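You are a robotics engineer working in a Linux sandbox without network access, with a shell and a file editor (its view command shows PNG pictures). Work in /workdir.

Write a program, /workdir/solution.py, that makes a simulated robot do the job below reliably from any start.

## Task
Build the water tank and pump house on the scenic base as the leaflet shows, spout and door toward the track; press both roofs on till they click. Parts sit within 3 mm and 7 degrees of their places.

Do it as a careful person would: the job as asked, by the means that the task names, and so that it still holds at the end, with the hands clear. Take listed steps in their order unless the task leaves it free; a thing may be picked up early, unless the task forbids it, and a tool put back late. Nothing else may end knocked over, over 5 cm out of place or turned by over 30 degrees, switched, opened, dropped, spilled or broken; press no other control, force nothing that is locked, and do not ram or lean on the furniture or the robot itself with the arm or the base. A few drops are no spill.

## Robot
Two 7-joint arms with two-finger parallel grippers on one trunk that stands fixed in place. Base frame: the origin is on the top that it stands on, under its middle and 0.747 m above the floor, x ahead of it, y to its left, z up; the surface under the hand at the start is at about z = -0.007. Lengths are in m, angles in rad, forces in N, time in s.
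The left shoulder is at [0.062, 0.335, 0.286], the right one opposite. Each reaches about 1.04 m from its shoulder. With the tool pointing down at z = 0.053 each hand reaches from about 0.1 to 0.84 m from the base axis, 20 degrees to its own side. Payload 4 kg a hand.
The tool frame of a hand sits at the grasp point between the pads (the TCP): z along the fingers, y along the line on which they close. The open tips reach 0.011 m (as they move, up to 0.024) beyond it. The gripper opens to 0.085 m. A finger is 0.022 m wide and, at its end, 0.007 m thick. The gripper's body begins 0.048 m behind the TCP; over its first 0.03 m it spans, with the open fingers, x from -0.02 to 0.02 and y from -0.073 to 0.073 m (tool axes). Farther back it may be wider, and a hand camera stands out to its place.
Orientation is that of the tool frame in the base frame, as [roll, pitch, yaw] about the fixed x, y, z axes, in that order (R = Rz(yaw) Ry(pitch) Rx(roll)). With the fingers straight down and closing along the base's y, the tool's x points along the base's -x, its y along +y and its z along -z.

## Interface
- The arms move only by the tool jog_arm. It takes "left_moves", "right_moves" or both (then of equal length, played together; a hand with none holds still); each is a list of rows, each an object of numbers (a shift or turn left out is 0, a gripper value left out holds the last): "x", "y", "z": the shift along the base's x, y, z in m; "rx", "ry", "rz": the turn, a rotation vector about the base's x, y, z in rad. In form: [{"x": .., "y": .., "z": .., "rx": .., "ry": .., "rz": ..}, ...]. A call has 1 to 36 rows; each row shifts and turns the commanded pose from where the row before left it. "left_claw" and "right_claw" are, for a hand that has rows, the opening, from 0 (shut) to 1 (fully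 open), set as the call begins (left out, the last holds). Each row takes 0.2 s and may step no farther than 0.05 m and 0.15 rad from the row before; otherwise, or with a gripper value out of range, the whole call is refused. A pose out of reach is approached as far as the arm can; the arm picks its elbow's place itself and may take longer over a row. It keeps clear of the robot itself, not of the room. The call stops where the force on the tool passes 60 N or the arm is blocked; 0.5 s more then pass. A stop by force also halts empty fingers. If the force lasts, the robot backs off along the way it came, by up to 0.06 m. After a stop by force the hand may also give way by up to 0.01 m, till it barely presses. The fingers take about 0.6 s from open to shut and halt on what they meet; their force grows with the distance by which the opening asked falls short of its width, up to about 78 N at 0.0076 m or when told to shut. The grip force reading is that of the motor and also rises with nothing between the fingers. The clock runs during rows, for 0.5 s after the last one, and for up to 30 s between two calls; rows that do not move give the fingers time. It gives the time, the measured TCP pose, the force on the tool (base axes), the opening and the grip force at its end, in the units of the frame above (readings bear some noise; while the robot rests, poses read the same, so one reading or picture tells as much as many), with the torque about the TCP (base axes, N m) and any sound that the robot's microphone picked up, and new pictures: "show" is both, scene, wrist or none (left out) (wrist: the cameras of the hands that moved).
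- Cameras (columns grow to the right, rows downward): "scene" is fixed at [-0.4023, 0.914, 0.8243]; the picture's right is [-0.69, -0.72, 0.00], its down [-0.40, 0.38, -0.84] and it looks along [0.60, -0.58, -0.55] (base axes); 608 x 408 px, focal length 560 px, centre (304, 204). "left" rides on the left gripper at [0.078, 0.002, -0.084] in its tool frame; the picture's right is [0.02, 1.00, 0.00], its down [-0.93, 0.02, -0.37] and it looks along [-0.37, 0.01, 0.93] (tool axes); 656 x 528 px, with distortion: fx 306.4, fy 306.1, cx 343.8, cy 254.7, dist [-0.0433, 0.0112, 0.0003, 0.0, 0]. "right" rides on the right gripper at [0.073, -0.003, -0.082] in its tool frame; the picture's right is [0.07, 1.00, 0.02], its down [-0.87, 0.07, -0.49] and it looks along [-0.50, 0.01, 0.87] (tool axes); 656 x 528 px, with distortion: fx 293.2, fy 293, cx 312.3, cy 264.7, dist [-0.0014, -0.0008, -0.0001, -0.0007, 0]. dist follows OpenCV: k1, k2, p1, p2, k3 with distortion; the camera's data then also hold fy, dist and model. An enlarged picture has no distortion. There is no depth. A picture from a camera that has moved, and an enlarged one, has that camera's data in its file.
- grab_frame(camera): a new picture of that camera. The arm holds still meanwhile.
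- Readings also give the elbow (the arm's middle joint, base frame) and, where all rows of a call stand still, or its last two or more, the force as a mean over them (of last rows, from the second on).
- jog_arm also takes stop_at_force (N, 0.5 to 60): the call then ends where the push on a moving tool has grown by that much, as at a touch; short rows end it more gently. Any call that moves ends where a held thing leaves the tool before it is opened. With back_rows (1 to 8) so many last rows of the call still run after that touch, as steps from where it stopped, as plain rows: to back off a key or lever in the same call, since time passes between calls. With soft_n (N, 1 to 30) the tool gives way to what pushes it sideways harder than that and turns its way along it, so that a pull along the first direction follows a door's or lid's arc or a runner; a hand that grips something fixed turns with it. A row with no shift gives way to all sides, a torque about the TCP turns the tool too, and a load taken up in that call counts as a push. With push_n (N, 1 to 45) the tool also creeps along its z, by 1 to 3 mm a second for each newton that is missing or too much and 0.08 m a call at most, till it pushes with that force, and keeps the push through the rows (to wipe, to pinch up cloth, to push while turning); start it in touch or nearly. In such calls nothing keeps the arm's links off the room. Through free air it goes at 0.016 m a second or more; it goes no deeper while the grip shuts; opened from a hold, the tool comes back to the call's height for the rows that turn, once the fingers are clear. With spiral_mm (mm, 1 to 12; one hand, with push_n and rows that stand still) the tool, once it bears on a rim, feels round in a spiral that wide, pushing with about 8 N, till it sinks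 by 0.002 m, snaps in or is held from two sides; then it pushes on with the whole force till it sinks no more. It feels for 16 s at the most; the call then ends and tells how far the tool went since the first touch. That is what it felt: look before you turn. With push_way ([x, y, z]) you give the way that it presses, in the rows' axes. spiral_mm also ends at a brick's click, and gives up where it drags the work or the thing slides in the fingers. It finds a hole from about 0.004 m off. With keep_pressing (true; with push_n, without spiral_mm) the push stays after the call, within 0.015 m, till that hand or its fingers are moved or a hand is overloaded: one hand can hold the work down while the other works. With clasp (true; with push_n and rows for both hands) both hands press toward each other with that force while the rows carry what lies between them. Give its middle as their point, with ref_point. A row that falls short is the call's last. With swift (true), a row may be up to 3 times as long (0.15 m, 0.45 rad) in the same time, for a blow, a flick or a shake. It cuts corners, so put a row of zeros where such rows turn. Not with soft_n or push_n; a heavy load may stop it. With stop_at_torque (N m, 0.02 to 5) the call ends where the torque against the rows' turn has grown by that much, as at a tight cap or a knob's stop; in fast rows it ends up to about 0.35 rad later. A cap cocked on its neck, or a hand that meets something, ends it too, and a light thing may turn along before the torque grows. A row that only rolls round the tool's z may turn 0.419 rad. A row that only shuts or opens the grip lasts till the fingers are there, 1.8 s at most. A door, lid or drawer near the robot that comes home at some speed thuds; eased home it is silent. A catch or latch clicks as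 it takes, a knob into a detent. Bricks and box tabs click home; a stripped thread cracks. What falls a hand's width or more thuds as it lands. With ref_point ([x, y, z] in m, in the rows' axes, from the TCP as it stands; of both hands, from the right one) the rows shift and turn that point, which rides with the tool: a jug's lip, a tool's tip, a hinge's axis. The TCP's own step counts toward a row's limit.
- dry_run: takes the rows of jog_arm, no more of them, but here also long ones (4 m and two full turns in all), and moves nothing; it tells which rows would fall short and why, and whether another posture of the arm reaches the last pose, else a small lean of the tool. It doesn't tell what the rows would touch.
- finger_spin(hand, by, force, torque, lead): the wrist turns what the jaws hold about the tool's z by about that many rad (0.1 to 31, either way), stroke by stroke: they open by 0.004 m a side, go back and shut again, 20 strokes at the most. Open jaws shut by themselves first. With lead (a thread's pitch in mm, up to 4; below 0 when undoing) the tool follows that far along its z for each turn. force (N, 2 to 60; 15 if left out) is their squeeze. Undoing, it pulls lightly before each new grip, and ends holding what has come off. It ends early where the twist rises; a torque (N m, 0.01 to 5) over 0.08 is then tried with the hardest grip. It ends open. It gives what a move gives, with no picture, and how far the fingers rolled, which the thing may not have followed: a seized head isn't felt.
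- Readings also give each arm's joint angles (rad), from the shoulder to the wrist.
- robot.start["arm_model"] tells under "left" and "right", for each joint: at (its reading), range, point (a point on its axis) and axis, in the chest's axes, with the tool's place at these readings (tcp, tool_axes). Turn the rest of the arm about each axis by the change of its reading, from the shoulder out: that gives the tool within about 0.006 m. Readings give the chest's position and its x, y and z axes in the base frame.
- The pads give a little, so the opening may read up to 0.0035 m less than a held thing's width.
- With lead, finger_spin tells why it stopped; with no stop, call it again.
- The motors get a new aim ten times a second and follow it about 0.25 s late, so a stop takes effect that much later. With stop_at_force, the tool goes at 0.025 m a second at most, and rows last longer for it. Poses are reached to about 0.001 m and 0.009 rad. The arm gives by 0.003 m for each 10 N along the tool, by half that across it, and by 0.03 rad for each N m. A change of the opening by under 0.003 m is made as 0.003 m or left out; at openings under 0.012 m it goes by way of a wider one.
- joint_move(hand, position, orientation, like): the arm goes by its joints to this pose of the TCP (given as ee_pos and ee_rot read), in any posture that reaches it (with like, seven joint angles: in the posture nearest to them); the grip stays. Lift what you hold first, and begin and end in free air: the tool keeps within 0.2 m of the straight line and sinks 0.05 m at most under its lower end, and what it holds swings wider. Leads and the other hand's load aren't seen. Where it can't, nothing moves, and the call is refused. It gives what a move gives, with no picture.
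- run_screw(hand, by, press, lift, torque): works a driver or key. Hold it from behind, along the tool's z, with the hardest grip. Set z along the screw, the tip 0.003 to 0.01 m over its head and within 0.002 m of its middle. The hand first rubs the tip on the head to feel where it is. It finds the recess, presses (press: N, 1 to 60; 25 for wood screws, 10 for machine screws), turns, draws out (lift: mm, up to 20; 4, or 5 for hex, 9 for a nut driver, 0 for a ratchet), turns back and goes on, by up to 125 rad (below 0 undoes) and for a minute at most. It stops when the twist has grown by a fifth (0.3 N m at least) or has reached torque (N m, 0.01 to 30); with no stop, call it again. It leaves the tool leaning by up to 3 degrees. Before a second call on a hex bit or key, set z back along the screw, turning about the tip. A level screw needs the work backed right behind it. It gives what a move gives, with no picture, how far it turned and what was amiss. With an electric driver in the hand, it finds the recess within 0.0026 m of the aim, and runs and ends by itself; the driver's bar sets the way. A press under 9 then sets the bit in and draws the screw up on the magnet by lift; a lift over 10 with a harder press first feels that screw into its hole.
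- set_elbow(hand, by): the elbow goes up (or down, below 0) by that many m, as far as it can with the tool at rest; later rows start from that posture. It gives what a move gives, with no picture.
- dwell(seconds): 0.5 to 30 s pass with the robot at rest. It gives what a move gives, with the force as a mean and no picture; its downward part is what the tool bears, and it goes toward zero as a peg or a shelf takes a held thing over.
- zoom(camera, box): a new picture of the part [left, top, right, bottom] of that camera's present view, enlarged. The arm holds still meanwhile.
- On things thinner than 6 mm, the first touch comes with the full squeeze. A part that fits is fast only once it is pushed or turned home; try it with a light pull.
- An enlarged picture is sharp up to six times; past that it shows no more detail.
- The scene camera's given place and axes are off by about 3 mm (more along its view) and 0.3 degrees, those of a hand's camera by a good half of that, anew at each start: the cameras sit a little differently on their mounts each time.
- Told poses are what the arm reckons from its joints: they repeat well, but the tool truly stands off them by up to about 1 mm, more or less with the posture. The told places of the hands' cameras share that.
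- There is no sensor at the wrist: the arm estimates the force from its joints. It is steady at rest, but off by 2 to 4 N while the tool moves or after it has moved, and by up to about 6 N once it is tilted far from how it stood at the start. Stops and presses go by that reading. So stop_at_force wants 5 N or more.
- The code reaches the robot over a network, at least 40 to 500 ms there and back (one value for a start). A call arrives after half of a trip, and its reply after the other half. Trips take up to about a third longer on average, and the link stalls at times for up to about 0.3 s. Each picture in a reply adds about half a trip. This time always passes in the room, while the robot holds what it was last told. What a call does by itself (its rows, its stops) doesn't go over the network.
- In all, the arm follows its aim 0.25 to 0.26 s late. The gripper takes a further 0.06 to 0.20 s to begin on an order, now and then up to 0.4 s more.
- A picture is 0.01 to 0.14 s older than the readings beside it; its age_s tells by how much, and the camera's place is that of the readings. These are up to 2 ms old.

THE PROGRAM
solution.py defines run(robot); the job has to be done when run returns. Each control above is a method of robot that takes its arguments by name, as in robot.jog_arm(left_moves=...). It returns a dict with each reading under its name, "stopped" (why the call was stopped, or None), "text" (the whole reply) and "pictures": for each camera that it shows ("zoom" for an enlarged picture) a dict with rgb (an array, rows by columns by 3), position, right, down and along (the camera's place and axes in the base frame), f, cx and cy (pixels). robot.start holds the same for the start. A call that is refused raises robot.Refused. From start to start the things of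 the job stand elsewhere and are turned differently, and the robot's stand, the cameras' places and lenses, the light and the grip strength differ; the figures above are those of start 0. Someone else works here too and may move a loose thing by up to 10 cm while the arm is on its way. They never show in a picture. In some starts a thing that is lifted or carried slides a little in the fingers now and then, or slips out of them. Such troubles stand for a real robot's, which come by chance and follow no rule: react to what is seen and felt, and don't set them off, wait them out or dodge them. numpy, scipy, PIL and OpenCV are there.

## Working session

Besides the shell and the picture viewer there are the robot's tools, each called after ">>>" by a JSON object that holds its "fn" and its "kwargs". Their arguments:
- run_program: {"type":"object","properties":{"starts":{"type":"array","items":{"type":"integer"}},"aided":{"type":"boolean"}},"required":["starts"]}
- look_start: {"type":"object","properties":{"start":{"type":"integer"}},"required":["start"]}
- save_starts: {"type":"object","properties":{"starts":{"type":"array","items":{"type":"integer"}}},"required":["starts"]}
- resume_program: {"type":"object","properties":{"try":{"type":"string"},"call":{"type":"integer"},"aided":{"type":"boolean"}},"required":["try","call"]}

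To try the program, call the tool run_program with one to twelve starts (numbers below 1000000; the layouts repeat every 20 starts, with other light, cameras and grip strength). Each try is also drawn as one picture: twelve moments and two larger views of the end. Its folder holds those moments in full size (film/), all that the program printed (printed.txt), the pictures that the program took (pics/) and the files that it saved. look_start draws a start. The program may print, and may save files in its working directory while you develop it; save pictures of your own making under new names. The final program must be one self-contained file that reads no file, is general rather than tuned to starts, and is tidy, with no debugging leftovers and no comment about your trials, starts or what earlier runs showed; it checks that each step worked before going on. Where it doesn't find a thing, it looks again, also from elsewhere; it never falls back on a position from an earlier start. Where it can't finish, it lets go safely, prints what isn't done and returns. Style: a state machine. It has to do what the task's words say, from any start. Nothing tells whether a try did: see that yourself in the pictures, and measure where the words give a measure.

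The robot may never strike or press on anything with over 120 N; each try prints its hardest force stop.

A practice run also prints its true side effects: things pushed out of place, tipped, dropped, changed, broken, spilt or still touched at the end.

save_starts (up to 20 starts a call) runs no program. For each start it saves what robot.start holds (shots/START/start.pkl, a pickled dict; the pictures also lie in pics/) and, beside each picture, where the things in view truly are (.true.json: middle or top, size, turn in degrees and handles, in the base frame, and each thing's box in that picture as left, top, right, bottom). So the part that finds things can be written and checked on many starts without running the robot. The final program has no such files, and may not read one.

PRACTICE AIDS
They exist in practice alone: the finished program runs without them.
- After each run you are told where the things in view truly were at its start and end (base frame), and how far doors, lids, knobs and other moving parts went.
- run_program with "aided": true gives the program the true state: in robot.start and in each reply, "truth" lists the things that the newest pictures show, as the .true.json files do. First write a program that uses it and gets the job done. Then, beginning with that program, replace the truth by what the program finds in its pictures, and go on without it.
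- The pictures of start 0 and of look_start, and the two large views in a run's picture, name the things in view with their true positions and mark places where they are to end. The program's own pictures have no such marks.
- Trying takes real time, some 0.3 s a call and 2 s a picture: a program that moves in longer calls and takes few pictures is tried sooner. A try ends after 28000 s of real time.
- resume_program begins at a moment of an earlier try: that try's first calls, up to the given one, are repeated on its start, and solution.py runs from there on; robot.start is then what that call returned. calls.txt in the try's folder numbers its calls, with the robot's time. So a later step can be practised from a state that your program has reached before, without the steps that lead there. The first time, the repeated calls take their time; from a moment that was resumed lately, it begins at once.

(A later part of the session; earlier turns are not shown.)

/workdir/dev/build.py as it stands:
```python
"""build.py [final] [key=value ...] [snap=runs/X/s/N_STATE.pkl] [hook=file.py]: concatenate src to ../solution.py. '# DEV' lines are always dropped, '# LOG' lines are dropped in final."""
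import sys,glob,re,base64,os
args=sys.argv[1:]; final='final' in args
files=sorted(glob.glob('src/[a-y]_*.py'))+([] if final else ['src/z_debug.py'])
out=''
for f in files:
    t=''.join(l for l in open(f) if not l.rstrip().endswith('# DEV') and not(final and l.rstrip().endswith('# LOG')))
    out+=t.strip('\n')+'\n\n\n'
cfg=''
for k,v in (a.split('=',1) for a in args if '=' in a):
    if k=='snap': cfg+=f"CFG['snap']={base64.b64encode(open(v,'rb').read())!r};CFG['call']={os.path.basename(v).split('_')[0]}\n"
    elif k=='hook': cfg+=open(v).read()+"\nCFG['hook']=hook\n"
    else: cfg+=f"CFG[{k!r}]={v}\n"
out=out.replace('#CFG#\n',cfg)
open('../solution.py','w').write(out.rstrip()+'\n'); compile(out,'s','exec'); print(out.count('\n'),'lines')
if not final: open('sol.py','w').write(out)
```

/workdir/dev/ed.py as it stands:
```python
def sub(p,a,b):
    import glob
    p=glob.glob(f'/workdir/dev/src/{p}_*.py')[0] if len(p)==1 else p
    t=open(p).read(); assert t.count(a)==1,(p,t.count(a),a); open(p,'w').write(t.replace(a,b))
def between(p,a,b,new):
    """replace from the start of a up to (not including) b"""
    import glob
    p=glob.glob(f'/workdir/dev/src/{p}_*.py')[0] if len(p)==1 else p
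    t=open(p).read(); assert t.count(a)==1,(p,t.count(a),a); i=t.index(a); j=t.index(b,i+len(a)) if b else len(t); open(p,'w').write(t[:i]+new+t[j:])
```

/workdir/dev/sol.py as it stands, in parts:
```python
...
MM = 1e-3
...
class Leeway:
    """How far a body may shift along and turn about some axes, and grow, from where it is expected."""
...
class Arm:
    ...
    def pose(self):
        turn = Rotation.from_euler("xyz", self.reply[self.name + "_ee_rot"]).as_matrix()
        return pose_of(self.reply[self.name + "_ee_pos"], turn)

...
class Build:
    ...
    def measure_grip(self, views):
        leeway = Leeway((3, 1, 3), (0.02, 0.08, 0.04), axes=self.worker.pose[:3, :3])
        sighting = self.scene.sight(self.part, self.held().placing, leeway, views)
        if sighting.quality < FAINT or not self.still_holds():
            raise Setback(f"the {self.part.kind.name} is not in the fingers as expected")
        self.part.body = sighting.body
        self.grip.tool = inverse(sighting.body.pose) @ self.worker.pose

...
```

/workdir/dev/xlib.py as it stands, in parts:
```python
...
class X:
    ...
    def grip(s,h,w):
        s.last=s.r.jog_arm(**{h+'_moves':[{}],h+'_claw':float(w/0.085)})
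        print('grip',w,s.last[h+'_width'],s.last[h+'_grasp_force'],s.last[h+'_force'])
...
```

```bash
cd /workdir/dev; cat > /tmp/e.py <<'E'
from ed import *
sub('h','''        leeway = Leeway((3, 1, 3), (0.02, 0.08, 0.04), axes=self.worker.pose[:3, :3])
''','''        skew = 0.004 if self.grip.width < 6 * MM else 0.025
        leeway = Leeway((3, 1, 3), (skew, 0.08, skew), axes=self.worker.pose[:3, :3])
''')
E
PYTHONPATH=. python /tmp/e.py; python build.py limit=6000; cat src/z_debug.py; cat /tmp/m0.txt | cut -c1-60; cat /tmp/m0.txt | rev | cut -c1-200 | rev
```

```text
2157 lines
from src.h_build import *  # DEV
import pickle, os, time, base64, traceback
np.set_printoptions(precision=1, suppress=True, linewidth=200)
CFG = {}
#CFG#
ALLK = {k.name: k for k in [BASE, LEAFLET, *BOARDS] + [s.kind for s in SITES + STEPS]}
TN = {'water tank parts board': 'tank parts board', 'pump house parts board': 'house parts board', 'water stop leaflet': 'leaflet', 'round green roof': 'round roof',
      'grey gabled roof': 'gabled roof', 'red pipe casing': 'pipe casing', 'white model ladder': 'ladder', 'brick chimney': 'chimney'}
class G: calls = 0; truth = {}; pics = {}; npic = 0; n = 0; f = None; t0 = time.time(); line = ''; t = 0
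def wr(s):
    if G.f: G.f.write(s + '\n'); G.f.flush()
def note(s): wr('  # ' + s); G.line += ' | ' + s
def kname(b): return next((n for n, k in ALLK.items() if k.shape is b.shape), None)
def pack(b): return b and (kname(b), b.pose, b.scale)
def unpack(p): return p and Body(ALLK[p[0]].shape, p[1], p[2])
def centre(b): return b.outward((b.shape.corners.min(0) + b.shape.corners.max(0)) / 2)
def vs_truth(kind, b):
    ts = G.truth.get(kind.name)
    if not ts: return ''
    t = min(ts, key=lambda t: norm(t['centre'] - centre(b))); p = 360 / kind.turns
    y = np.degrees(np.arctan2(b.pose[1, 0], b.pose[0, 0])) - t['yaw']
    return 'err %s yaw %.1f tilt %.0f/%d' % ((centre(b) - t['centre']) / MM, (y + p / 2) % p - p / 2, np.degrees(np.arccos(min(1, b.pose[2, 2]))), t['tilt'])
def log(tag, kind, sightings, views, guesses=None, leeway=None, others=()):
    if not G.f: return
    G.n += 1; g = np.reshape(guesses, (-1, 4, 4)); b = sightings[0].body if sightings else None
    vs = [dict(pic=v.rgb_no, pose=v.pose, focal=v.focal, centre=v.centre, screens=[(s.pose, round(2000 * abs(s.shape.solids[1].corners[:, 1]).min())) for s in v.screens if not kname(s)], masks=[pack(s) for s in v.screens if kname(s)]) for v in map(numbered, views)]
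    pickle.dump(dict(tag=tag, kind=kind.name, found=[(pack(s.body), s.quality) for s in sightings], views=vs, guesses=g if len(g) < 100 else None,
                     leeway=leeway and vars(leeway), others=[pack(o) for o in others], truth=G.truth), open(f'm/{G.n}.pkl', 'wb'))
    moved = '' if len(g) > 1 or not b else 'moved %s %s' % ((b.middle - carry(g[0], b.shape.middle)) / MM, np.degrees(turn_between(Body.placed(b.shape, g[0]).pose, b.pose)))
    wr(f"  m{G.n} {tag} {kind.name} g{len(g)} p{vs[0]['pic']}+{len(vs)} q={' '.join('%.2f' % s.quality for s in sightings)} {moved} {vs_truth(kind, b) if b else ''}")
def numbered(v): v.rgb_no = G.pics[v.rgb[::50, ::50].tobytes()]; return v
def log_state(b, state):
    wr(f'{state.name} call {G.calls} t={G.t:.0f} real={time.time() - G.t0:.0f} {b.steps[0].kind.name if b.steps else ""}')
    S = b.scene
    snap = dict(state=state.name, steps=len(b.steps), worker=b.arms.index(b.worker), part=b.part and S.things.index(b.part), grip=b.grip and vars(b.grip),
                chosen=b.chosen and (b.arms.index(b.chosen.arm), vars(b.chosen.grip), b.chosen.cost, b.chosen.meeting, b.chosen.aside), scale=S.scale, table=S.table, walls=S.walls, resting=pack(b.resting),
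                things=[(pack(t.body), t.last_seen, t.seated_by and STEPS.index(t.seated_by) + 1) for t in S.things],
                arms=[(a.mount_error, a.mount, {k: v for k, v in a.reply.items() if k not in ('pictures', 'truth')}) for a in b.arms])
    if G.f: pickle.dump(snap, open(f's/{G.calls}_{state.name}.pkl', 'wb'))
    if state is State.CHOOSE and len(STEPS) - len(b.steps) >= CFG.get('stop', 99): raise KeyboardInterrupt
    if time.time() - G.t0 > CFG.get('limit', 3000) or (state is State.RECOVER and b.setbacks >= CFG.get('setbacks', 99)): raise KeyboardInterrupt
    if 'hook' in CFG: CFG['hook'](b, state)
def restore(b, z):
    S = b.scene; S.scale, S.table = z['scale'], z['table']; b.steps = b.steps[len(STEPS) - z['steps']:]; b.worker = b.arms[z['worker']]; S.walls = z.get('walls', ((X, .64), (-Y, .56)))
    for t, (p, l, s) in zip(S.things, z['things']): t.body, t.last_seen, t.seated_by = unpack(p), l, s and STEPS[s - 1]
    b.part = None if z['part'] is None else S.things[z['part']]; b.grip = z['grip'] and Grip(**z['grip'])
    c = z['chosen']; b.chosen = c and Plan(b.arms[c[0]], Grip(**c[1]), *c[2:]); b.resting = unpack(z.get('resting'))
    for a, e in zip(b.arms, z['arms']): a.mount_error = e[0]
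    return State[z['state']]
def log_plan(b):
    p = b.chosen; g = p.grip; s = b.scene.scale; tip = carry(g.tool, fingertip(g.width) * Z) / MM / s
    note('%s c%.1f w%.0f+%.0f z%.0f o%.0f t%.0f%s' % (p.arm.name[0], p.cost, g.width / MM / s, (g.opening - g.width) / MM, tip[2], norm(tip[:2]), np.degrees(np.arccos(np.clip(-g.tool[2, 2], -1, 1))), ' ASIDE' * p.aside if p.meeting is None else ' HANDOVER'))
def log_check(b, sighting, shift, turn):
    note(f'check q{sighting.quality:.2f} {shift / MM} {np.degrees(norm(turn)):.1f}')
    if CFG.get('verbose'): print(b.part.kind.name + G.line)
    wr('SUM ' + b.part.kind.name + G.line); G.line = ''
class Spy:
    def __init__(s, r): s.r = r; s.Refused = r.Refused; s.start = r.start
    def __getattr__(s, name):
        def call(**k):
            try: r = getattr(s.r, name)(**k)
            except s.Refused as e: wr(f'    REFUSED {name} {e}'); G.calls += 1; raise
            G.calls += 1; new = {}
            for t in r.get('truth') or []: new.setdefault(TN.get(t['name'], t['name']), []).append(t)
            G.truth = {**G.truth, **new}
            if name == 'zoom':
                G.npic += 1; rgb = r['pictures']['zoom']['rgb']; G.pics[rgb[::50, ::50].tobytes()] = G.npic
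            elif name in ('jog_arm', 'joint_move'):
                h = k.get('hand') or ('left' if 'left_moves' in k else 'right'); G.t = r['t']
                d = np.array([[row[a] for a in 'xyz'] for row in k.get(h + '_moves', [dict(x=0, y=0, z=0)])]).sum(0) / MM
                extra = {a: v for a, v in r.items() if not a.startswith(('left', 'right', 'chest')) and a not in ('t', 'text', 'pictures', 'truth', 'stopped')}
                opts = ' '.join(f'{a}={v:.2f}' for a, v in k.items() if isinstance(v, float))
                wr(f"    {G.calls} {name[:3]} {h[0]} {d if d.any() else ''} {opts} -> {np.array(r[h + '_ee_pos']) / MM} F{np.array(r[h + '_force'])} w{r[h + '_width'] / MM:.1f} g{r[h + '_grasp_force']:.0f} {' '.join(l for l in r['text'].splitlines() if 'sound' in l or 'heard' in l)} {(r['stopped'] or '')[8:110]} {extra or ''}")
                if r['stopped'] or 'push_n' in k or extra: open('texts.txt', 'a').write(f"--- {G.calls}\n{r['text']}\n")
            return r
        return call
def run(robot):
    G.f = open('log.txt', 'w'); os.makedirs('m', exist_ok=True); os.makedirs('s', exist_ok=True); G.calls = CFG.get('call', 0); G.t0 = time.time()
    b = Build(Spy(robot))
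    try: b.run(restore(b, pickle.loads(base64.b64decode(CFG['snap']))) if 'snap' in CFG else State.PREPARE)
    except KeyboardInterrupt: print('debug stop', G.line)
    print('real %.0f s, cpu %.0f s, %d calls, %d pictures' % (time.time() - G.t0, time.process_time(), G.calls, G.npic))
12 148s 16 1x pipe casing | l c0.0 w18+12 z36 o0 t0 | miss 0bash: rev: command not found
bash: rev: command not found
```

>>> {"fn": "run_program", "kwargs": {"starts": [10,13,18,0,6,11,16,19], "aided": true}}

```text
start 10: the program did not end by itself; ended at 143 s after 66 calls; force stops 0; side effects: none; picture: runs/014_start10/film.png
truly, at the start (base frame, m): scenic base middle [0.323, 0.01, 0.023], turned -90.0 degrees; red pipe casing middle [0.197, 0.44, 0.021], turned 53.0 degrees; timber frame middle [0.253, 0.391, 0.027], turned 90.0 degrees; timber frame middle [0.258, 0.359, 0.027], turned 90.0 degrees; tank platform middle [0.342, 0.429, 0.007], turned 52.0 degrees; water tank middle [0.352, 0.223, 0.025], turned 37.0 degrees; white model ladder middle [0.252, 0.238, 0.049], turned -90.0 degrees; door wall middle [0.218, -0.221, 0.019], turned -179.0 degrees; two-window wall middle [0.255, -0.207, 0.019], turned 82.0 degrees; end wall middle [0.229, -0.295, 0.019], turned 177.0 degrees; end wall middle [0.237, -0.325, 0.019], turned 72.0 degrees; brick chimney middle [0.267, -0.32, 0.013], turned -36.0 degrees; round green roof middle [0.329, -0.202, 0.017], turned 56.0 degrees; grey gabled roof middle [0.314, 0.328, 0.015], turned 20.0 degrees; water stop leaflet middle [0.532, 0.057, 0.13], turned -89.0 degrees; pump house parts board middle [0.263, -0.267, 0.007], turned -93.0 degrees
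truly, at the end (base frame, m): scenic base middle [0.323, 0.01, 0.023], turned -90.0 degrees; red pipe casing middle [0.197, 0.44, 0.021], turned 53.0 degrees; timber frame middle [0.253, 0.391, 0.027], turned 90.0 degrees; timber frame middle [0.258, 0.359, 0.027], turned 90.0 degrees; tank platform middle [0.342, 0.429, 0.007], turned 52.0 degrees; water tank middle [0.352, 0.223, 0.025], turned 37.0 degrees; white model ladder middle [0.252, 0.238, 0.049], turned -90.0 degrees; door wall middle [0.218, -0.221, 0.019], turned -179.0 degrees; two-window wall middle [0.255, -0.207, 0.019], turned 82.0 degrees; end wall middle [0.229, -0.295, 0.019], turned 177.0 degrees; end wall middle [0.237, -0.325, 0.019], turned 72.0 degrees; brick chimney middle [0.267, -0.32, 0.013], turned -36.0 degrees; round green roof middle [0.329, -0.202, 0.017], turned 56.0 degrees; grey gabled roof middle [0.314, 0.328, 0.015], turned 20.0 degrees; water tank parts board middle [0.294, 0.31, 0.004], turned -90.0 degrees; pump house parts board middle [0.263, -0.267, 0.007], turned -93.0 degrees

start 13: the program ran to its end; ended at 1761 s after 851 calls; force stops 0; side effects: none; picture: runs/014_start13/film.png
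truly, at the start (base frame, m): scenic base middle [0.4, -0.025, 0.023], turned -99.0 degrees; red pipe casing middle [0.35, 0.417, 0.021], turned 136.0 degrees; timber frame middle [0.385, 0.367, 0.027], turned 81.0 degrees; timber frame middle [0.377, 0.319, 0.027], turned 81.0 degrees; tank platform middle [0.494, 0.347, 0.008], turned -95.0 degrees; water tank middle [0.445, 0.283, 0.025], turned 129.0 degrees; white model ladder middle [0.361, 0.208, 0.05], turned -99.0 degrees; door wall middle [0.322, -0.239, 0.019], turned -80.0 degrees; two-window wall middle [0.281, -0.252, 0.019], turned 162.0 degrees; end wall middle [0.286, -0.329, 0.019], turned -180.0 degrees; end wall middle [0.29, -0.371, 0.019], turned 70.0 degrees; brick chimney middle [0.317, -0.349, 0.013], turned -118.0 degrees; round green roof middle [0.455, 0.169, 0.016], turned 69.0 degrees; grey gabled roof middle [0.378, -0.41, 0.012], turned 148.0 degrees; water tank parts board middle [0.415, 0.276, 0.003], turned -99.0 degrees; water stop leaflet middle [0.626, 0.015, 0.129], turned -95.0 degrees
truly, at the end (base frame, m): scenic base middle [0.399, -0.024, 0.023], turned -98.0 degrees; red pipe casing middle [0.422, 0.033, 0.04], turned -98.0 degrees; timber frame middle [0.418, 0.012, 0.041], turned -98.0 degrees; timber frame middle [0.424, 0.055, 0.041], turned -98.0 degrees; tank platform middle [0.421, 0.034, 0.067], turned 83.0 degrees; water tank middle [0.413, 0.035, 0.092], turned -97.0 degrees; white model ladder middle [0.416, -0.004, 0.064], turned -98.0 degrees; door wall middle [0.391, -0.093, 0.033], turned -98.0 degrees; end wall middle [0.412, -0.072, 0.033], turned 172.0 degrees; end wall middle [0.406, -0.119, 0.033], turned -8.0 degrees; brick chimney middle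 [0.408, -0.096, 0.077], turned -97.0 degrees; round green roof middle [0.421, 0.033, 0.124], turned 60.0 degrees; grey gabled roof middle [0.409, -0.096, 0.058], turned -98.0 degrees; pump house parts board middle [0.32, -0.297, 0.007], turned -90.0 degrees; water tank parts board middle [0.415, 0.276, 0.003], turned -99.0 degrees
survey: there is no clear way
survey: there is no clear way
carry: stopped (left hand): the held thing left the tool; the commanded pose is now the measured one
hand_over: there is no room for the other hand on the pipe casing
hand_over: there is no room for the other hand on the pipe casing
carry: stopped (left hand): the held thing left the tool; the commanded pose is now the measured one
carry: stopped (left hand): the held thing left the tool; the commanded pose is now the measured one
take: stopped in row 2 (right hand): the held thing left the tool; the commanded pose is now the measured one
take: stopped in row 2 (right hand): the held thing left the tool; the commanded pose is now the measured one
The water tank and the pump house are built.
real 2148 s, cpu 307 s, 851 calls, 245 pictures

start 18: the program ran to its end; ended at 1211 s after 615 calls; force stops 0; side effects: none; picture: runs/014_start18/film.png
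truly, at the start (base frame, m): scenic base middle [0.362, 0.032, 0.019], turned -83.0 degrees; red pipe casing middle [0.236, 0.32, 0.023], turned -76.0 degrees; timber frame middle [0.237, 0.408, 0.023], turned 97.0 degrees; timber frame middle [0.243, 0.358, 0.023], turned 97.0 degrees; tank platform middle [0.347, 0.421, 0.003], turned -79.0 degrees; water tank middle [0.367, 0.233, 0.021], turned -36.0 degrees; white model ladder middle [0.259, 0.24, 0.048], turned -83.0 degrees; door wall middle [0.322, -0.221, 0.015], turned -23.0 degrees; two-window wall middle [0.383, -0.207, 0.015], turned 80.0 degrees; end wall middle [0.342, -0.311, 0.015], turned 174.0 degrees; end wall middle [0.329, -0.349, 0.015], turned 118.0 degrees; brick chimney middle [0.414, -0.345, 0.008], turned 70.0 degrees; round green roof middle [0.333, 0.321, 0.012], turned -47.0 degrees; grey gabled roof middle [0.434, -0.18, 0.01], turned -84.0 degrees; water stop leaflet middle [0.58, 0.156, 0.123], turned -81.0 degrees; water tank parts board middle [0.294, 0.325, -0.002], turned -83.0 degrees
truly, at the end (base frame, m): scenic base middle [0.362, 0.031, 0.019], turned -83.0 degrees; red pipe casing middle [0.368, 0.096, 0.037], turned -82.0 degrees; timber frame middle [0.371, 0.074, 0.037], turned -82.0 degrees; timber frame middle [0.366, 0.118, 0.037], turned 97.0 degrees; tank platform middle [0.368, 0.097, 0.065], turned 98.0 degrees; water tank middle [0.359, 0.095, 0.092], turned -82.0 degrees; white model ladder middle [0.373, 0.058, 0.062], turned -83.0 degrees; two-window wall middle [0.41, -0.036, 0.029], turned 97.0 degrees; end wall middle [0.388, -0.014, 0.029], turned -173.0 degrees; end wall middle [0.394, -0.064, 0.029], turned -173.0 degrees; brick chimney middle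 [0.392, -0.038, 0.076], turned 97.0 degrees; round green roof middle [0.368, 0.096, 0.126], turned -78.0 degrees; grey gabled roof middle [0.391, -0.039, 0.056], turned -83.0 degrees; water tank parts board middle [0.294, 0.325, -0.002], turned -83.0 degrees; pump house parts board middle [0.38, -0.263, 0.002], turned -84.0 degrees; water stop leaflet middle [0.58, 0.156, 0.123], turned -81.0 degrees
viewpoint: there is no clear way
viewpoint: there is no clear way
carry: stopped (right hand): the held thing left the tool; the commanded pose is now the measured one
The water tank and the pump house are built.
real 1568 s, cpu 174 s, 615 calls, 179 pictures

start 0: the program ran to its end; ended at 1329 s after 717 calls; force stops 0; side effects: none; picture: runs/014_start0/film.png
truly, at the start (base frame, m): scenic base middle [0.367, 0.012, 0.019], turned -85.0 degrees; red pipe casing middle [0.2, 0.379, 0.016], turned -131.0 degrees; timber frame middle [0.272, 0.374, 0.022], turned 96.0 degrees; timber frame middle [0.269, 0.34, 0.022], turned 95.0 degrees; tank platform middle [0.32, 0.415, 0.004], turned 17.0 degrees; water tank middle [0.342, 0.306, 0.02], turned 113.0 degrees; white model ladder middle [0.277, 0.233, 0.045], turned -85.0 degrees; door wall middle [0.285, -0.224, 0.015], turned -115.0 degrees; two-window wall middle [0.326, -0.211, 0.015], turned 23.0 degrees; end wall middle [0.306, -0.316, 0.015], turned 48.0 degrees; end wall middle [0.319, -0.34, 0.015], turned 5.0 degrees; brick chimney middle [0.408, -0.327, 0.009], turned -1.0 degrees; round green roof middle [0.379, 0.232, 0.012], turned 11.0 degrees; grey gabled roof middle [0.413, -0.234, 0.01], turned -172.0 degrees; water stop leaflet middle [0.594, -0.038, 0.125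], turned -84.0 degrees; water tank parts board middle [0.313, 0.308, 0.0], turned -85.0 degrees
truly, at the end (base frame, m): scenic base middle [0.367, 0.012, 0.019], turned -85.0 degrees; red pipe casing middle [0.375, 0.07, 0.035], turned -175.0 degrees; timber frame middle [0.377, 0.05, 0.035], turned 95.0 degrees; timber frame middle [0.374, 0.09, 0.035], turned 95.0 degrees; tank platform middle [0.376, 0.07, 0.06], turned -85.0 degrees; water tank middle [0.368, 0.069, 0.085], turned -85.0 degrees; white model ladder middle [0.378, 0.035, 0.058], turned -86.0 degrees; end wall middle [0.393, -0.076, 0.028], turned 5.0 degrees; brick chimney middle [0.39, -0.053, 0.07], turned 5.0 degrees; round green roof middle [0.376, 0.07, 0.115], turned -10.0 degrees; grey gabled roof middle [0.391, -0.053, 0.052], turned -85.0 degrees; pump house parts board middle [0.345, -0.263, 0.003], turned -86.0 degrees; water tank parts board middle [0.313, 0.308, 0.0], turned -85.0 degrees; water stop leaflet middle [0.594, -0.038, 0.125], turned -84.0 degrees
align: stopped in row 1 (left hand): the held thing left the tool; the commanded pose is now the measured one
take: stopped in row 2 (right hand): the held thing left the tool; the commanded pose is now the measured one
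take: stopped in row 2 (right hand): the held thing left the tool; the commanded pose is now the measured one
The water tank and the pump house are built.
real 1699 s, cpu 210 s, 717 calls, 213 pictures

start 6: the program ran to its end; ended at 1263 s after 554 calls; force stops 0; side effects: none; picture: runs/014_start6/film.png
truly, at the start (base frame, m): scenic base middle [0.385, 0.024, 0.023], turned -94.0 degrees; red pipe casing middle [0.356, 0.321, 0.026], turned 124.0 degrees; timber frame middle [0.329, 0.441, 0.027], turned 88.0 degrees; timber frame middle [0.333, 0.368, 0.027], turned 86.0 degrees; tank platform middle [0.431, 0.408, 0.007], turned 4.0 degrees; water tank middle [0.418, 0.295, 0.025], turned 76.0 degrees; white model ladder middle [0.325, 0.25, 0.051], turned -94.0 degrees; door wall middle [0.316, -0.195, 0.018], turned 72.0 degrees; two-window wall middle [0.372, -0.206, 0.018], turned 61.0 degrees; end wall middle [0.301, -0.293, 0.018], turned -125.0 degrees; end wall middle [0.305, -0.332, 0.018], turned 50.0 degrees; brick chimney middle [0.378, -0.283, 0.012], turned 176.0 degrees; round green roof middle [0.442, -0.257, 0.016], turned 21.0 degrees; grey gabled roof middle [0.438, 0.221, 0.013], turned 69.0 degrees; water stop leaflet middle [0.614, 0.004, 0.127], turned -94.0 degrees; water tank parts board middle [0.376, 0.326, 0.002], turned -94.0 degrees
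truly, at the end (base frame, m): scenic base middle [0.386, 0.024, 0.023], turned -94.0 degrees; red pipe casing middle [0.404, 0.086, 0.041], turned 176.0 degrees; timber frame middle [0.402, 0.064, 0.041], turned -94.0 degrees; timber frame middle [0.405, 0.109, 0.041], turned -94.0 degrees; tank platform middle [0.403, 0.087, 0.069], turned -94.0 degrees; water tank middle [0.394, 0.088, 0.095], turned -93.0 degrees; white model ladder middle [0.401, 0.048, 0.065], turned -94.0 degrees; door wall middle [0.382, -0.049, 0.033], turned 86.0 degrees; end wall middle [0.402, -0.025, 0.033], turned 176.0 degrees; end wall middle [0.4, -0.075, 0.033], turned -4.0 degrees; brick chimney middle [0.401, -0.051, 0.079], turned 177.0 degrees; round green roof middle [0.403, 0.087, 0.129], turned 42.0 degrees; grey gabled roof middle [0.401, -0.05, 0.059], turned -94.0 degrees; water tank parts board middle [0.377, 0.326, 0.002], turned -94.0 degrees; pump house parts board middle [0.36, -0.261, 0.005], turned -108.0 degrees
The water tank and the pump house are built.
real 1579 s, cpu 178 s, 554 calls, 160 pictures

start 11: the program ran to its end; ended at 1166 s after 587 calls; force stops 0; side effects: none; picture: runs/014_start11/film.png
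truly, at the start (base frame, m): scenic base middle [0.315, -0.033, 0.027], turned -85.0 degrees; red pipe casing middle [0.212, 0.271, 0.031], turned -87.0 degrees; timber frame middle [0.181, 0.368, 0.031], turned 104.0 degrees; timber frame middle [0.206, 0.299, 0.031], turned -85.0 degrees; tank platform middle [0.33, 0.358, 0.01], turned -44.0 degrees; water tank middle [0.324, 0.17, 0.029], turned -68.0 degrees; white model ladder middle [0.218, 0.176, 0.056], turned -85.0 degrees; door wall middle [0.239, -0.307, 0.022], turned 165.0 degrees; two-window wall middle [0.206, -0.314, 0.022], turned 136.0 degrees; end wall middle [0.243, -0.389, 0.022], turned 98.0 degrees; end wall middle [0.281, -0.44, 0.022], turned -40.0 degrees; brick chimney middle [0.347, -0.404, 0.015], turned -17.0 degrees; round green roof middle [0.306, 0.278, 0.019], turned 37.0 degrees; grey gabled roof middle [0.329, -0.296, 0.017], turned -109.0 degrees; water stop leaflet middle [0.521, -0.073, 0.13], turned -84.0 degrees; water tank parts board middle [0.258, 0.263, 0.005], turned -85.0 degrees
truly, at the end (base frame, m): scenic base middle [0.315, -0.034, 0.027], turned -85.0 degrees; red pipe casing middle [0.323, 0.033, 0.045], turned -175.0 degrees; timber frame middle [0.326, 0.014, 0.046], turned 95.0 degrees; timber frame middle [0.322, 0.059, 0.046], turned -85.0 degrees; tank platform middle [0.324, 0.042, 0.075], turned -85.0 degrees; water tank middle [0.315, 0.041, 0.102], turned -85.0 degrees; white model ladder middle [0.328, -0.007, 0.071], turned -85.0 degrees; door wall middle [0.323, -0.109, 0.037], turned 95.0 degrees; two-window wall middle [0.363, -0.106, 0.037], turned 95.0 degrees; end wall middle [0.341, -0.082, 0.037], turned -175.0 degrees; end wall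 middle [0.345, -0.134, 0.037], turned 6.0 degrees; brick chimney middle [0.343, -0.108, 0.085], turned 5.0 degrees; round green roof middle [0.324, 0.041, 0.137], turned 3.0 degrees; grey gabled roof middle [0.343, -0.108, 0.065], turned -84.0 degrees; pump house parts board middle [0.279, -0.353, 0.009], turned -80.0 degrees; water tank parts board middle [0.258, 0.263, 0.005], turned -85.0 degrees
The water tank and the pump house are built.
real 1478 s, cpu 176 s, 587 calls, 166 pictures

start 16: the program ran to its end; ended at 1312 s after 613 calls; force stops 0; side effects: none; picture: runs/014_start16/film.png
truly, at the start (base frame, m): scenic base middle [0.329, -0.028, 0.019], turned -93.0 degrees; red pipe casing middle [0.209, 0.275, 0.016], turned 116.0 degrees; timber frame middle [0.278, 0.357, 0.022], turned 87.0 degrees; timber frame middle [0.292, 0.287, 0.022], turned 97.0 degrees; tank platform middle [0.366, 0.346, 0.004], turned 112.0 degrees; water tank middle [0.367, 0.269, 0.02], turned -106.0 degrees; white model ladder middle [0.27, 0.203, 0.045], turned -93.0 degrees; door wall middle [0.262, -0.247, 0.015], turned 44.0 degrees; two-window wall middle [0.214, -0.258, 0.015], turned -27.0 degrees; end wall middle [0.233, -0.304, 0.015], turned -110.0 degrees; end wall middle [0.246, -0.367, 0.015], turned -126.0 degrees; brick chimney middle [0.238, -0.221, 0.009], turned 89.0 degrees; round green roof middle [0.386, 0.197, 0.012], turned 24.0 degrees; grey gabled roof middle [0.326, -0.275, 0.01], turned 162.0 degrees; water stop leaflet middle [0.535, -0.125, 0.125], turned -89.0 degrees; water tank parts board middle [0.315, 0.273, 0.0], turned -93.0 degrees
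truly, at the end (base frame, m): scenic base middle [0.329, -0.029, 0.019], turned -93.0 degrees; red pipe casing middle [0.345, 0.028, 0.035], turned -93.0 degrees; timber frame middle [0.344, 0.008, 0.035], turned -93.0 degrees; timber frame middle [0.346, 0.048, 0.035], turned 87.0 degrees; tank platform middle [0.346, 0.028, 0.06], turned 87.0 degrees; water tank middle [0.337, 0.028, 0.085], turned -92.0 degrees; white model ladder middle [0.343, -0.007, 0.058], turned -94.0 degrees; door wall middle [0.326, -0.095, 0.028], turned -93.0 degrees; end wall middle [0.342, -0.119, 0.028], turned 177.0 degrees; end wall middle [0.345, -0.074, 0.028], turned -3.0 degrees; brick chimney middle [0.343, -0.096, 0.07], turned 87.0 degrees; round green roof middle [0.346, 0.028, 0.115], turned -12.0 degrees; grey gabled roof middle [0.343, -0.096, 0.052], turned -93.0 degrees; pump house parts board middle [0.273, -0.3, 0.003], turned -87.0 degrees; water tank parts board middle [0.315, 0.273, 0.0], turned -93.0 degrees; water stop leaflet middle [0.535, -0.125, 0.125], turned -89.0 degrees
The water tank and the pump house are built.
real 1635 s, cpu 191 s, 613 calls, 176 pictures

start 19: the program ran to its end; ended at 1664 s after 811 calls; force stops 0; side effects: none; picture: runs/014_start19/film.png
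truly, at the start (base frame, m): scenic base middle [0.402, -0.041, 0.019], turned -77.0 degrees; red pipe casing middle [0.19, 0.273, 0.017], turned 50.0 degrees; timber frame middle [0.266, 0.303, 0.023], turned 119.0 degrees; timber frame middle [0.254, 0.257, 0.023], turned 103.0 degrees; tank platform middle [0.311, 0.369, 0.003], turned -101.0 degrees; water tank middle [0.359, 0.272, 0.021], turned 49.0 degrees; white model ladder middle [0.285, 0.17, 0.045], turned -76.0 degrees; door wall middle [0.42, -0.264, 0.015], turned 33.0 degrees; two-window wall middle [0.375, -0.264, 0.015], turned -118.0 degrees; end wall middle [0.419, -0.323, 0.015], turned 101.0 degrees; end wall middle [0.426, -0.368, 0.015], turned -134.0 degrees; brick chimney middle [0.492, -0.361, 0.009], turned -162.0 degrees; round green roof middle [0.361, 0.16, 0.012], turned -114.0 degrees; grey gabled roof middle [0.477, -0.272, 0.01], turned -17.0 degrees; water stop leaflet middle [0.636, -0.059, 0.126], turned -74.0 degrees; pump house parts board middle [0.443, -0.298, 0.003], turned -82.0 degrees
truly, at the end (base frame, m): scenic base middle [0.4, -0.041, 0.019], turned -77.0 degrees; red pipe casing middle [0.4, 0.018, 0.035], turned 103.0 degrees; timber frame middle [0.404, -0.002, 0.035], turned 103.0 degrees; timber frame middle [0.395, 0.037, 0.035], turned 103.0 degrees; tank platform middle [0.399, 0.017, 0.06], turned 103.0 degrees; water tank middle [0.391, 0.015, 0.085], turned -77.0 degrees; white model ladder middle [0.408, -0.016, 0.058], turned -77.0 degrees; door wall middle [0.417, -0.105, 0.028], turned 103.0 degrees; two-window wall middle [0.458, -0.476, -0.005], turned -127.0 degrees; end wall middle [0.417, -0.317, 0.009], turned 105.0 degrees; end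 wall middle [0.452, -0.103, 0.028], turned 103.0 degrees; brick chimney middle [0.493, -0.363, 0.009], turned -163.0 degrees; round green roof middle [0.399, 0.017, 0.115], turned -140.0 degrees; grey gabled roof middle [0.48, -0.273, 0.01], turned -18.0 degrees; pump house parts board middle [0.446, -0.298, 0.003], turned -82.0 degrees; water tank parts board middle [0.308, 0.25, 0.0], turned -76.0 degrees
check: the two-window wall does not sit in its place
hand_over: stopped (left hand): the held thing left the tool; the commanded pose is now the measured one
insert: the end wall caught on the way in
set_down: stopped (right hand): the held thing left the tool; the commanded pose is now the measured one
take: the fingers missed the end wall
inspect: the end wall is not where it seemed to be
plan: there is no room to grip the end wall
plan: there is no room to grip the end wall
take: the fingers missed the end wall
take: the fingers missed the end wall
take: the fingers missed the end wall
Not done: end wall, end wall, gabled roof, chimney
real 2116 s, cpu 429 s, 811 calls, 255 pictures
```

```bash
cd /workdir/runs
ls 014_start10; cat 014_start10/printed.txt | tail -5; tail -12 014_start10/log.txt | cut -c1-200; tail -3 014_start10/calls.txt | cut -c1-200; grep -l leant 014_*/texts.txt 014_*/log.txt
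```

```text
calls.txt
film
film.png
log.txt
m
pics
printed.txt
s
solution.py
  m5 sight tank parts board g30000 p15+8 q=0.71 0.45 0.43  err [-0.4  0.4 -1.8] yaw -0.4 tilt 0/0
    53 joi l   -> [359.6 400.3 279.7] F[-0.3  1.3  0.4] w85.2 g0   
    54 jog r  right_claw=1.00 -> [ 359.8 -360.   279.9] F[-2.  -1.7 -0.3] w85.2 g0   
    55 joi r   -> [ 290.1 -393.4  315.4] F[-0.1  1.4  1.3] w85.2 g0   
    61 joi r   -> [ 423.8 -338.3  315.1] F[-0.8  0.   0.8] w85.2 g0   
  m6 sight house parts board g30000 p23+8 q=0.72 0.51 0.46  err [ 0.1  1.2 -0.9] yaw 0.6 tilt 0/0
  m7 sight water tank g30000 p15+8 q=0.86 0.84 0.83  err [-0.7  0.9 -1.6] yaw -0.5 tilt 0/0
  m8 sight water tank g36 p15+8 q=0.85  err [-0.7  0.9 -1.6] yaw -0.5 tilt 0/0
  m9 sight water tank g1 p15+8 q=0.85 0.85 0.85 moved [-0. -0. -0.] [-0.  0. -0.] err [-0.7  0.9 -1.6] yaw -0.5 tilt 0/0
  m10 sight tank platform g30000 p15+8 q=0.81 0.80 0.80  err [ 0.1  1.8 -2. ] yaw -0.1 tilt 6/7
  m11 sight tank platform g36 p15+8 q=0.82 0.82 0.81  err [ 0.1  1.7 -1.9] yaw -0.1 tilt 6/7
  m12 sight tank platform g1 p15+8 q=0.82 0.82 0.82 moved [ 0. -0.  0.] [ 0. -0. -0.] err [ 0.1  1.7 -1.9] yaw -0.1 tilt 6/7
64 142.4 s zoom
65 142.6 s zoom
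66 142.8 s zoom
```

```bash
cd /workdir/runs; grep -n -E "wall" 014_start19/log.txt | cut -c1-170 | head -70
```

```text
14:  # walls [106. 145.] [(0.23, 0.71), (-0.97, 0.71)]
47:  m24 sight door wall g30000 p23+8 q=0.76 0.56  err [ 0.2 -0.1 -0.3] yaw 0.1 tilt 0/0
48:  m25 sight door wall g36 p23+8 q=0.77 0.72 0.72  err [ 0.2 -0.1 -0.3] yaw 0.1 tilt 0/0
49:  m26 sight two-window wall g30000 p23+8 q=0.52 0.52 0.47  err [  52.7 -103.    -1. ] yaw -16.8 tilt 3/0
50:  m27 sight two-window wall g36 p23+8 q=0.60 0.60 0.60  err [  50.5 -105.3   -4.2] yaw 18.6 tilt 89/0
51:  m28 sight two-window wall g30000 p23+8 q=0.55 0.55 0.43  err [  50.6 -105.2   -4.4] yaw -67.6 tilt 90/0
52:  m29 sight two-window wall g36 p23+8 q=0.61 0.61 0.61  err [  50.6 -105.2   -4.3] yaw 48.5 tilt 90/0
53:  m30 sight two-window wall g30000 p6+8 q=0.32 0.31 0.09  err [-89.3 438.9  -2.3] yaw -49.9 tilt 7/0
54:  m31 sight two-window wall g30000 p6+8 q=0.29 0.18 0.17  err [ 10.8 437.    3.8] yaw 34.7 tilt 85/0
55:  m32 sight two-window wall g30000 p6+8 q=0.28 0.25 0.19  err [ 35.6 263.3  11.4] yaw -44.2 tilt 7/0
56:  m33 sight two-window wall g30000 p6+8 q=0.29 0.24 0.18  err [ 18.  115.2   9.4] yaw 41.9 tilt 175/0
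57:  m34 sight two-window wall g30000 p15+8 q=0.38 0.23 0.19  err [-259.6  568.3   -8.1] yaw 29.2 tilt 11/0
58:  m35 sight two-window wall g36 p15+8 q=0.45 0.45 0.45  err [-259.2  566.3   -6.7] yaw -7.7 tilt 104/0
59:  m36 sight two-window wall g30000 p15+8 q=0.36 0.34 0.14  err [-259.1  600.8   -7.3] yaw 28.4 tilt 11/0
60:  m37 sight two-window wall g36 p15+8 q=0.38 0.37 0.35  err [-258.   602.9   -5.2] yaw -87.4 tilt 94/0
62:  m39 sight end wall g30000 p23+8 q=0.73 0.71 0.67  err [ 0.1  0.3 -0.6] yaw 0.3 tilt 0/0
63:  m40 sight end wall g36 p23+8 q=0.73 0.72 0.71  err [ 0.1  0.3 -0.6] yaw 0.3 tilt 0/0
64:  m41 sight end wall g30000 p23+8 q=0.56 0.52 0.50  err [-41.1  68.   -2. ] yaw -38.1 tilt 6/0
65:  m42 sight end wall g36 p23+8 q=0.55 0.54 0.54  err [-42.8  64.4  -0.3] yaw -38.8 tilt 176/0
66:  m43 sight end wall g30000 p23+8 q=0.58 0.56 0.28  err [-44.1  62.3  -6.1] yaw -70.4 tilt 94/0
67:  m44 sight end wall g36 p23+8 q=0.58 0.58 0.58  err [-47.   55.6   1.4] yaw 62.9 tilt 91/0
68:  m45 sight end wall g30000 p6+8 q=0.21 0.17 0.15  err [ 24.8 113.7  -4.2] yaw 0.1 tilt 9/0
69:  m46 sight end wall g30000 p6+8 q=0.31 0.27 0.22  err [ 47.9 122.1  -1.6] yaw -52.3 tilt 93/0
70:  m47 sight end wall g30000 p6+8 q=0.22 0.16 0.16  err [-14.  356.9  11.2] yaw -7.2 tilt 5/0
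71:  m48 sight end wall g30000 p6+8 q=0.21 0.16 0.07  err [  0.3 310.8  -4.6] yaw -82.8 tilt 90/0
72:  m49 sight end wall g30000 p15+8 q=0.40 0.32 0.30  err [-303.   643.5   -7.6] yaw -10.9 tilt 10/0
73:  m50 sight end wall g36 p15+8 q=0.42 0.42 0.42  err [-302.8  645.2   -7.5] yaw 67.6 tilt 92/0
74:  m51 sight end wall g30000 p15+8 q=0.43 0.25 0.16  err [-303.5  627.9   -8.5] yaw 75.0 tilt 91/0
75:  m52 sight end wall g36 p15+8 q=0.43 0.41 0.39  err [-301.9  630.8    0.4] yaw 79.0 tilt 90/0
125:SUM pipe casing | walls [106. 145.] [(0.23, 0.71), (-0.97, 0.71)] | l c5.3 w18+12 z36 o2 t30 | miss 1.1 | short 0.0 | check q0.85 [ 0.  -0.2  0.1] 0.2
420:CHOOSE call 340 t=681 real=988 door wall
421:INSPECT call 340 t=681 real=988 door wall
425:  m150 sight door wall g36 p103+2 q=0.77 0.70 0.70  err [-0.1 -0.4  0.1] yaw 0.4 tilt 0/0
428:  m153 sight two-window wall g1 p105+1 q=0.48 0.48 0.48 0.44 moved [ 0.9  0.1 -0.1] [ 0.  -0.   2.7] err [  51.5 -105.1   -4.4] yaw 51.1 tilt 90/0
429:  m154 sight end wall g1 p103+3 q=0.77 0.77 0.67 moved [-0.1 -0.5  0.5] [ 0.   0.  -0.1] err [-0.  -0.2 -0.1] yaw 0.2 tilt 0/0
430:  m155 sight end wall g1 p103+3 q=0.57 0.56 0.51 0.51 moved [ 0.2 -0.7 -0.6] [-0.  -0.  -1.4] err [-46.8  55.    0.9] yaw 61.5 tilt 91/0
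432:PLAN call 348 t=697 real=1003 door wall
434:TAKE call 348 t=697 real=1003 door wall
436:  m157 sight door wall g1 p106+1 q=0.74 0.74 0.74 0.74 moved [0.4 0.2 0.2] [-0.1 -0.  -0.3] err [ 0.3 -0.2  0.4] yaw 0.0 tilt 0/0
442:CARRY call 357 t=714 real=1017 door wall
447:  m159 sight door wall g1 p107+2 q=0.78 0.78 0.78 0.78 moved [-0.2  0.2 -0.8] [-0.1  0.2  0.1] err [0.1 0.5 0.3] yaw 0.4 tilt 0/0
448:ALIGN call 364 t=721 real=1030 door wall
452:  m162 sight door wall g1 p109+2 q=0.81 0.81 0.81 moved [ 0.1 -0.   0.3] [ 0.  -0.   0.1] err [0.2 0.6 0.4] yaw 0.5 tilt 0/0
455:INSERT call 369 t=732 real=1042 door wall
458:RELEASE call 370 t=739 real=1051 door wall
461:CHECK call 372 t=742 real=1054 door wall
465:  m165 sight door wall g1 p111+2 q=0.76 0.75 0.75 0.75 moved [ 0.1 -0.1 -0.1] [-0.5  0.1  0.2] err [-0.8 -0.1  0.4] yaw 0.5 tilt 1/0
467:SUM door wall | r c0.2 w4+12 z23 o0 t0 | miss 2.2 | short 0.0 | check q0.76 [ 0.1 -0.1 -0.1] 0.5
468:CHOOSE call 376 t=743 real=1058 two-window wall
469:INSPECT call 376 t=743 real=1058 two-window wall
474:  m166 sight two-window wall g36 p113+2 q=0.51 0.50 0.50  err [  52.3 -104.7   -3.7] yaw 53.3 tilt 91/0
477:  m169 sight end wall g1 p113+3 q=0.68 0.68 0.68 0.68 moved [-0.3  0.7 -0.4] [ 0.  -0.  -0.1] err [-0.4  0.4 -0.5] yaw 0.1 tilt 0/0
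478:  m170 sight end wall g1 p115+1 q=0.45 0.45 0.45 0.42 moved [-1.2  0.9 -0.2] [0.  0.  0.8] err [-47.9  55.8   0.7] yaw 62.3 tilt 91/0
480:PLAN call 385 t=756 real=1070 two-window wall
482:TAKE call 385 t=756 real=1080 two-window wall
484:  m172 sight two-window wall g1 p116+1 q=0.43 0.43 0.43 0.43 moved [-0.9 -0.1  0.4] [0.4 0.3 0.7] err [  51.4 -104.8   -3.3] yaw 52.3 tilt 91/0
490:CARRY call 394 t=782 real=1098 two-window wall
495:  m174 sight two-window wall g1 p117+2 q=0.50 0.46 0.46 0.46 moved [ 0.3 -5.6 -0.1] [ 0.3  0.2 -0.1] err [ 76.4 163.4 151. ] yaw 41.1 tilt 0/0
496:ALIGN call 401 t=795 real=1117 two-window wall
501:  m177 sight two-window wall g1 p119+2 q=0.55 0.51 0.51 0.48 moved [ 0.6 -2.5 -0.2] [ 1.3  0.4 -0.2] err [ 77.1 166.9  50.3] yaw 41.4 tilt 1/0
504:INSERT call 407 t=806 real=1129 two-window wall
509:RELEASE call 409 t=815 real=1143 two-window wall
512:CHECK call 411 t=818 real=1146 two-window wall
516:  m180 sight two-window wall g1 p121+2 q=0.51 0.50 0.48 0.46 moved [-1.1  3.3  0.6] [-1.3 -0.7 -0.5] err [ 74.7 171.7  13.9] yaw 40.9 tilt 1/0
518:SUM two-window wall | r c14.8 w4+8 z32 o6 t45 | miss 2.3 | short 31.2 | spiral -2.3 | check q0.51 [-1.1  3.3  0.6] 1.6
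524:  m183 sight two-window wall g1 p123+2 q=0.46 0.45 0.42 0.33 moved [-0.6 -1.5 -1.9] [-1.5  5.  -0.2] err [ 75.6 166.7  11.6] yaw 41.2 tilt 5/0
526:SUM two-window wall | check q0.46 [-0.6 -1.5 -1.9] 5.2
527:RECOVER call 422 t=835 real=1165 two-window wall
529:CHOOSE call 424 t=840 real=1166 two-window wall
530:INSPECT call 424 t=840 real=1166 two-window wall
```

```bash
cd /workdir/runs; cat /sys/fs/cgroup/memory.events 2>/dev/null | tr '\n' ' '; cat /sys/fs/cgroup/memory.peak /sys/fs/cgroup/memory.max 2>/dev/null; dmesg 2>/dev/null | tail -3; for r in 014_start13 014_start0 014_start18; do echo == $r; grep -E "^SUM|left the tool" $r/log.txt | cut -c1-250 | grep -A1 "left the tool" | sed 's/the commanded pose.*//'; done
```

```text
== 014_start13
    90 joi l   -> [428.4  48.  128.1] F[-0.3 -1.5  0.8] w12.9 g0  (left hand): the held thing left the tool; 
SUM pipe casing | walls [130.3 120.7] [(-0.15, 0.735), (-0.99, 0.55)] | l c0.0 w18+12 z36 o0 t0 | l c5.3 w18+12 z43 o7 t90 HANDOVER | l c3.6 w18+12 z9 o7 t90 HANDOVER | miss 0.4 | short 0.0 | check q0.78 [0.1 0.3 0.1] 0.2
    214 joi l   -> [429.5  74.9 143.3] F[-2.7 -1.7  0.9] w45.3 g0  (left hand): the held thing left the tool; 
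SUM timber frame | l c0.3 w52+12 z38 o0 t0 | r c5.5 w52+12 z5 o5 t90 HANDOVER | miss 1.7 | short 0.2 | check q0.70 [ 0.4 -0.   0.1] 0.3
--
    348 joi l   -> [497.4 320.8  94.2] F[-2.1 -2.4  2.4] w51.3 g0  (left hand): the held thing left the tool; 
SUM tank platform | l c0.2 w58+12 z1 o0 t0 | l c1.0 w58+12 z1 o0 t0 | miss 3.5 | miss 1.5 | short 0.2 | check q0.82 [ 0.4  0.2 -0.1] 0.4
--
    569 jog r [ 0.  0. 40.] stop_at_force=12.00 -> [ 286.2 -254.9   87.8] F[-0.5  2.6  0.2] w0.0 g40  in row 2 (right hand): the held thing left the tool; 
SUM two-window wall | r c1.7 w4+12 z24 o2 t15 | l c17.2 w36+12 z18 o3 t90 ASIDE | l c9.2 w44+12 z30 o3 t90 HANDOVER | miss 0.8 | short 33.3 | spiral -0.2 | check q0.79 [-0.1  0.4 -0. ] 0.8
--
    759 jog r [ 0.  0. 40.] stop_at_force=12.00 -> [ 378.6 -414.7   81.6] F[-1.2  2.1  1.9] w11.3 g0  in row 2 (right hand): the held thing left the tool; 
SUM gabled roof | r c0.4 w17+12 z17 o0 t0 | r c0.5 w17+12 z17 o0 t0 | miss 1.6 | short 1.5 | press 15.0 0.2 | check q0.86 [-0.1  0.2  0.2] 0.4
== 014_start0
    92 jog l [ -1.3  -1.  -42.3] stop_at_force=12.00 -> [366.3  68.6 104.3] F[-1.2  0.3  2.9] w11.6 g0  in row 1 (left hand): the held thing left the tool; 
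SUM pipe casing | walls [111. 133.] [(0.08, 0.7), (-1.0, 0.6)] | l c3.2 w18+12 z36 o4 t30 | l c4.0 w18+12 z11 o7 t105 HANDOVER | miss 3.1 | miss 0.7 | short 0.1 | check q0.85 [ 0.1 -0.3 -0.1] 0.2
--
    452 jog r [ 0.  0. 40.] stop_at_force=12.00 -> [ 327.  -211.5   74.2] F[-0.4  0.3  2.3] w0.0 g62  in row 2 (right hand): the held thing left the tool; 
SUM two-window wall | r c0.1 w4+12 z23 o0 t0 | r c0.1 w4+12 z23 o0 t0 | miss 2.5 | miss 1.1 | short -0.2 | check q0.77 [ 0.3  0.1 -0. ] 0.5
    524 jog r [ 0.  0. 40.] stop_at_force=12.00 -> [ 307.1 -315.9   86.4] F[0.8 0.7 1.9] w0.0 g59  in row 2 (right hand): the held thing left the tool; 
SUM end wall | r c4.2 w4+8 z23 o0 t0 | r c18.8 w32+8 z12 o2 t75 HANDOVER | miss 1.1 | short 0.1 | check q0.74 [ 0.2  0.4 -0.1] 1.8
== 014_start18
    350 joi r   -> [ 341.7 -189.7  101.1] F[-0.6  1.7  0.9] w0.0 g19  (right hand): the held thing left the tool; 
SUM door wall | r c0.2 w4+12 z24 o0 t0 | r c8.9 w44+12 z18 o3 t90 HANDOVER | miss 2.9 | miss 0.6 | short -0.0 | check q0.76 [-0.   0.2 -0.1] 0.4
```

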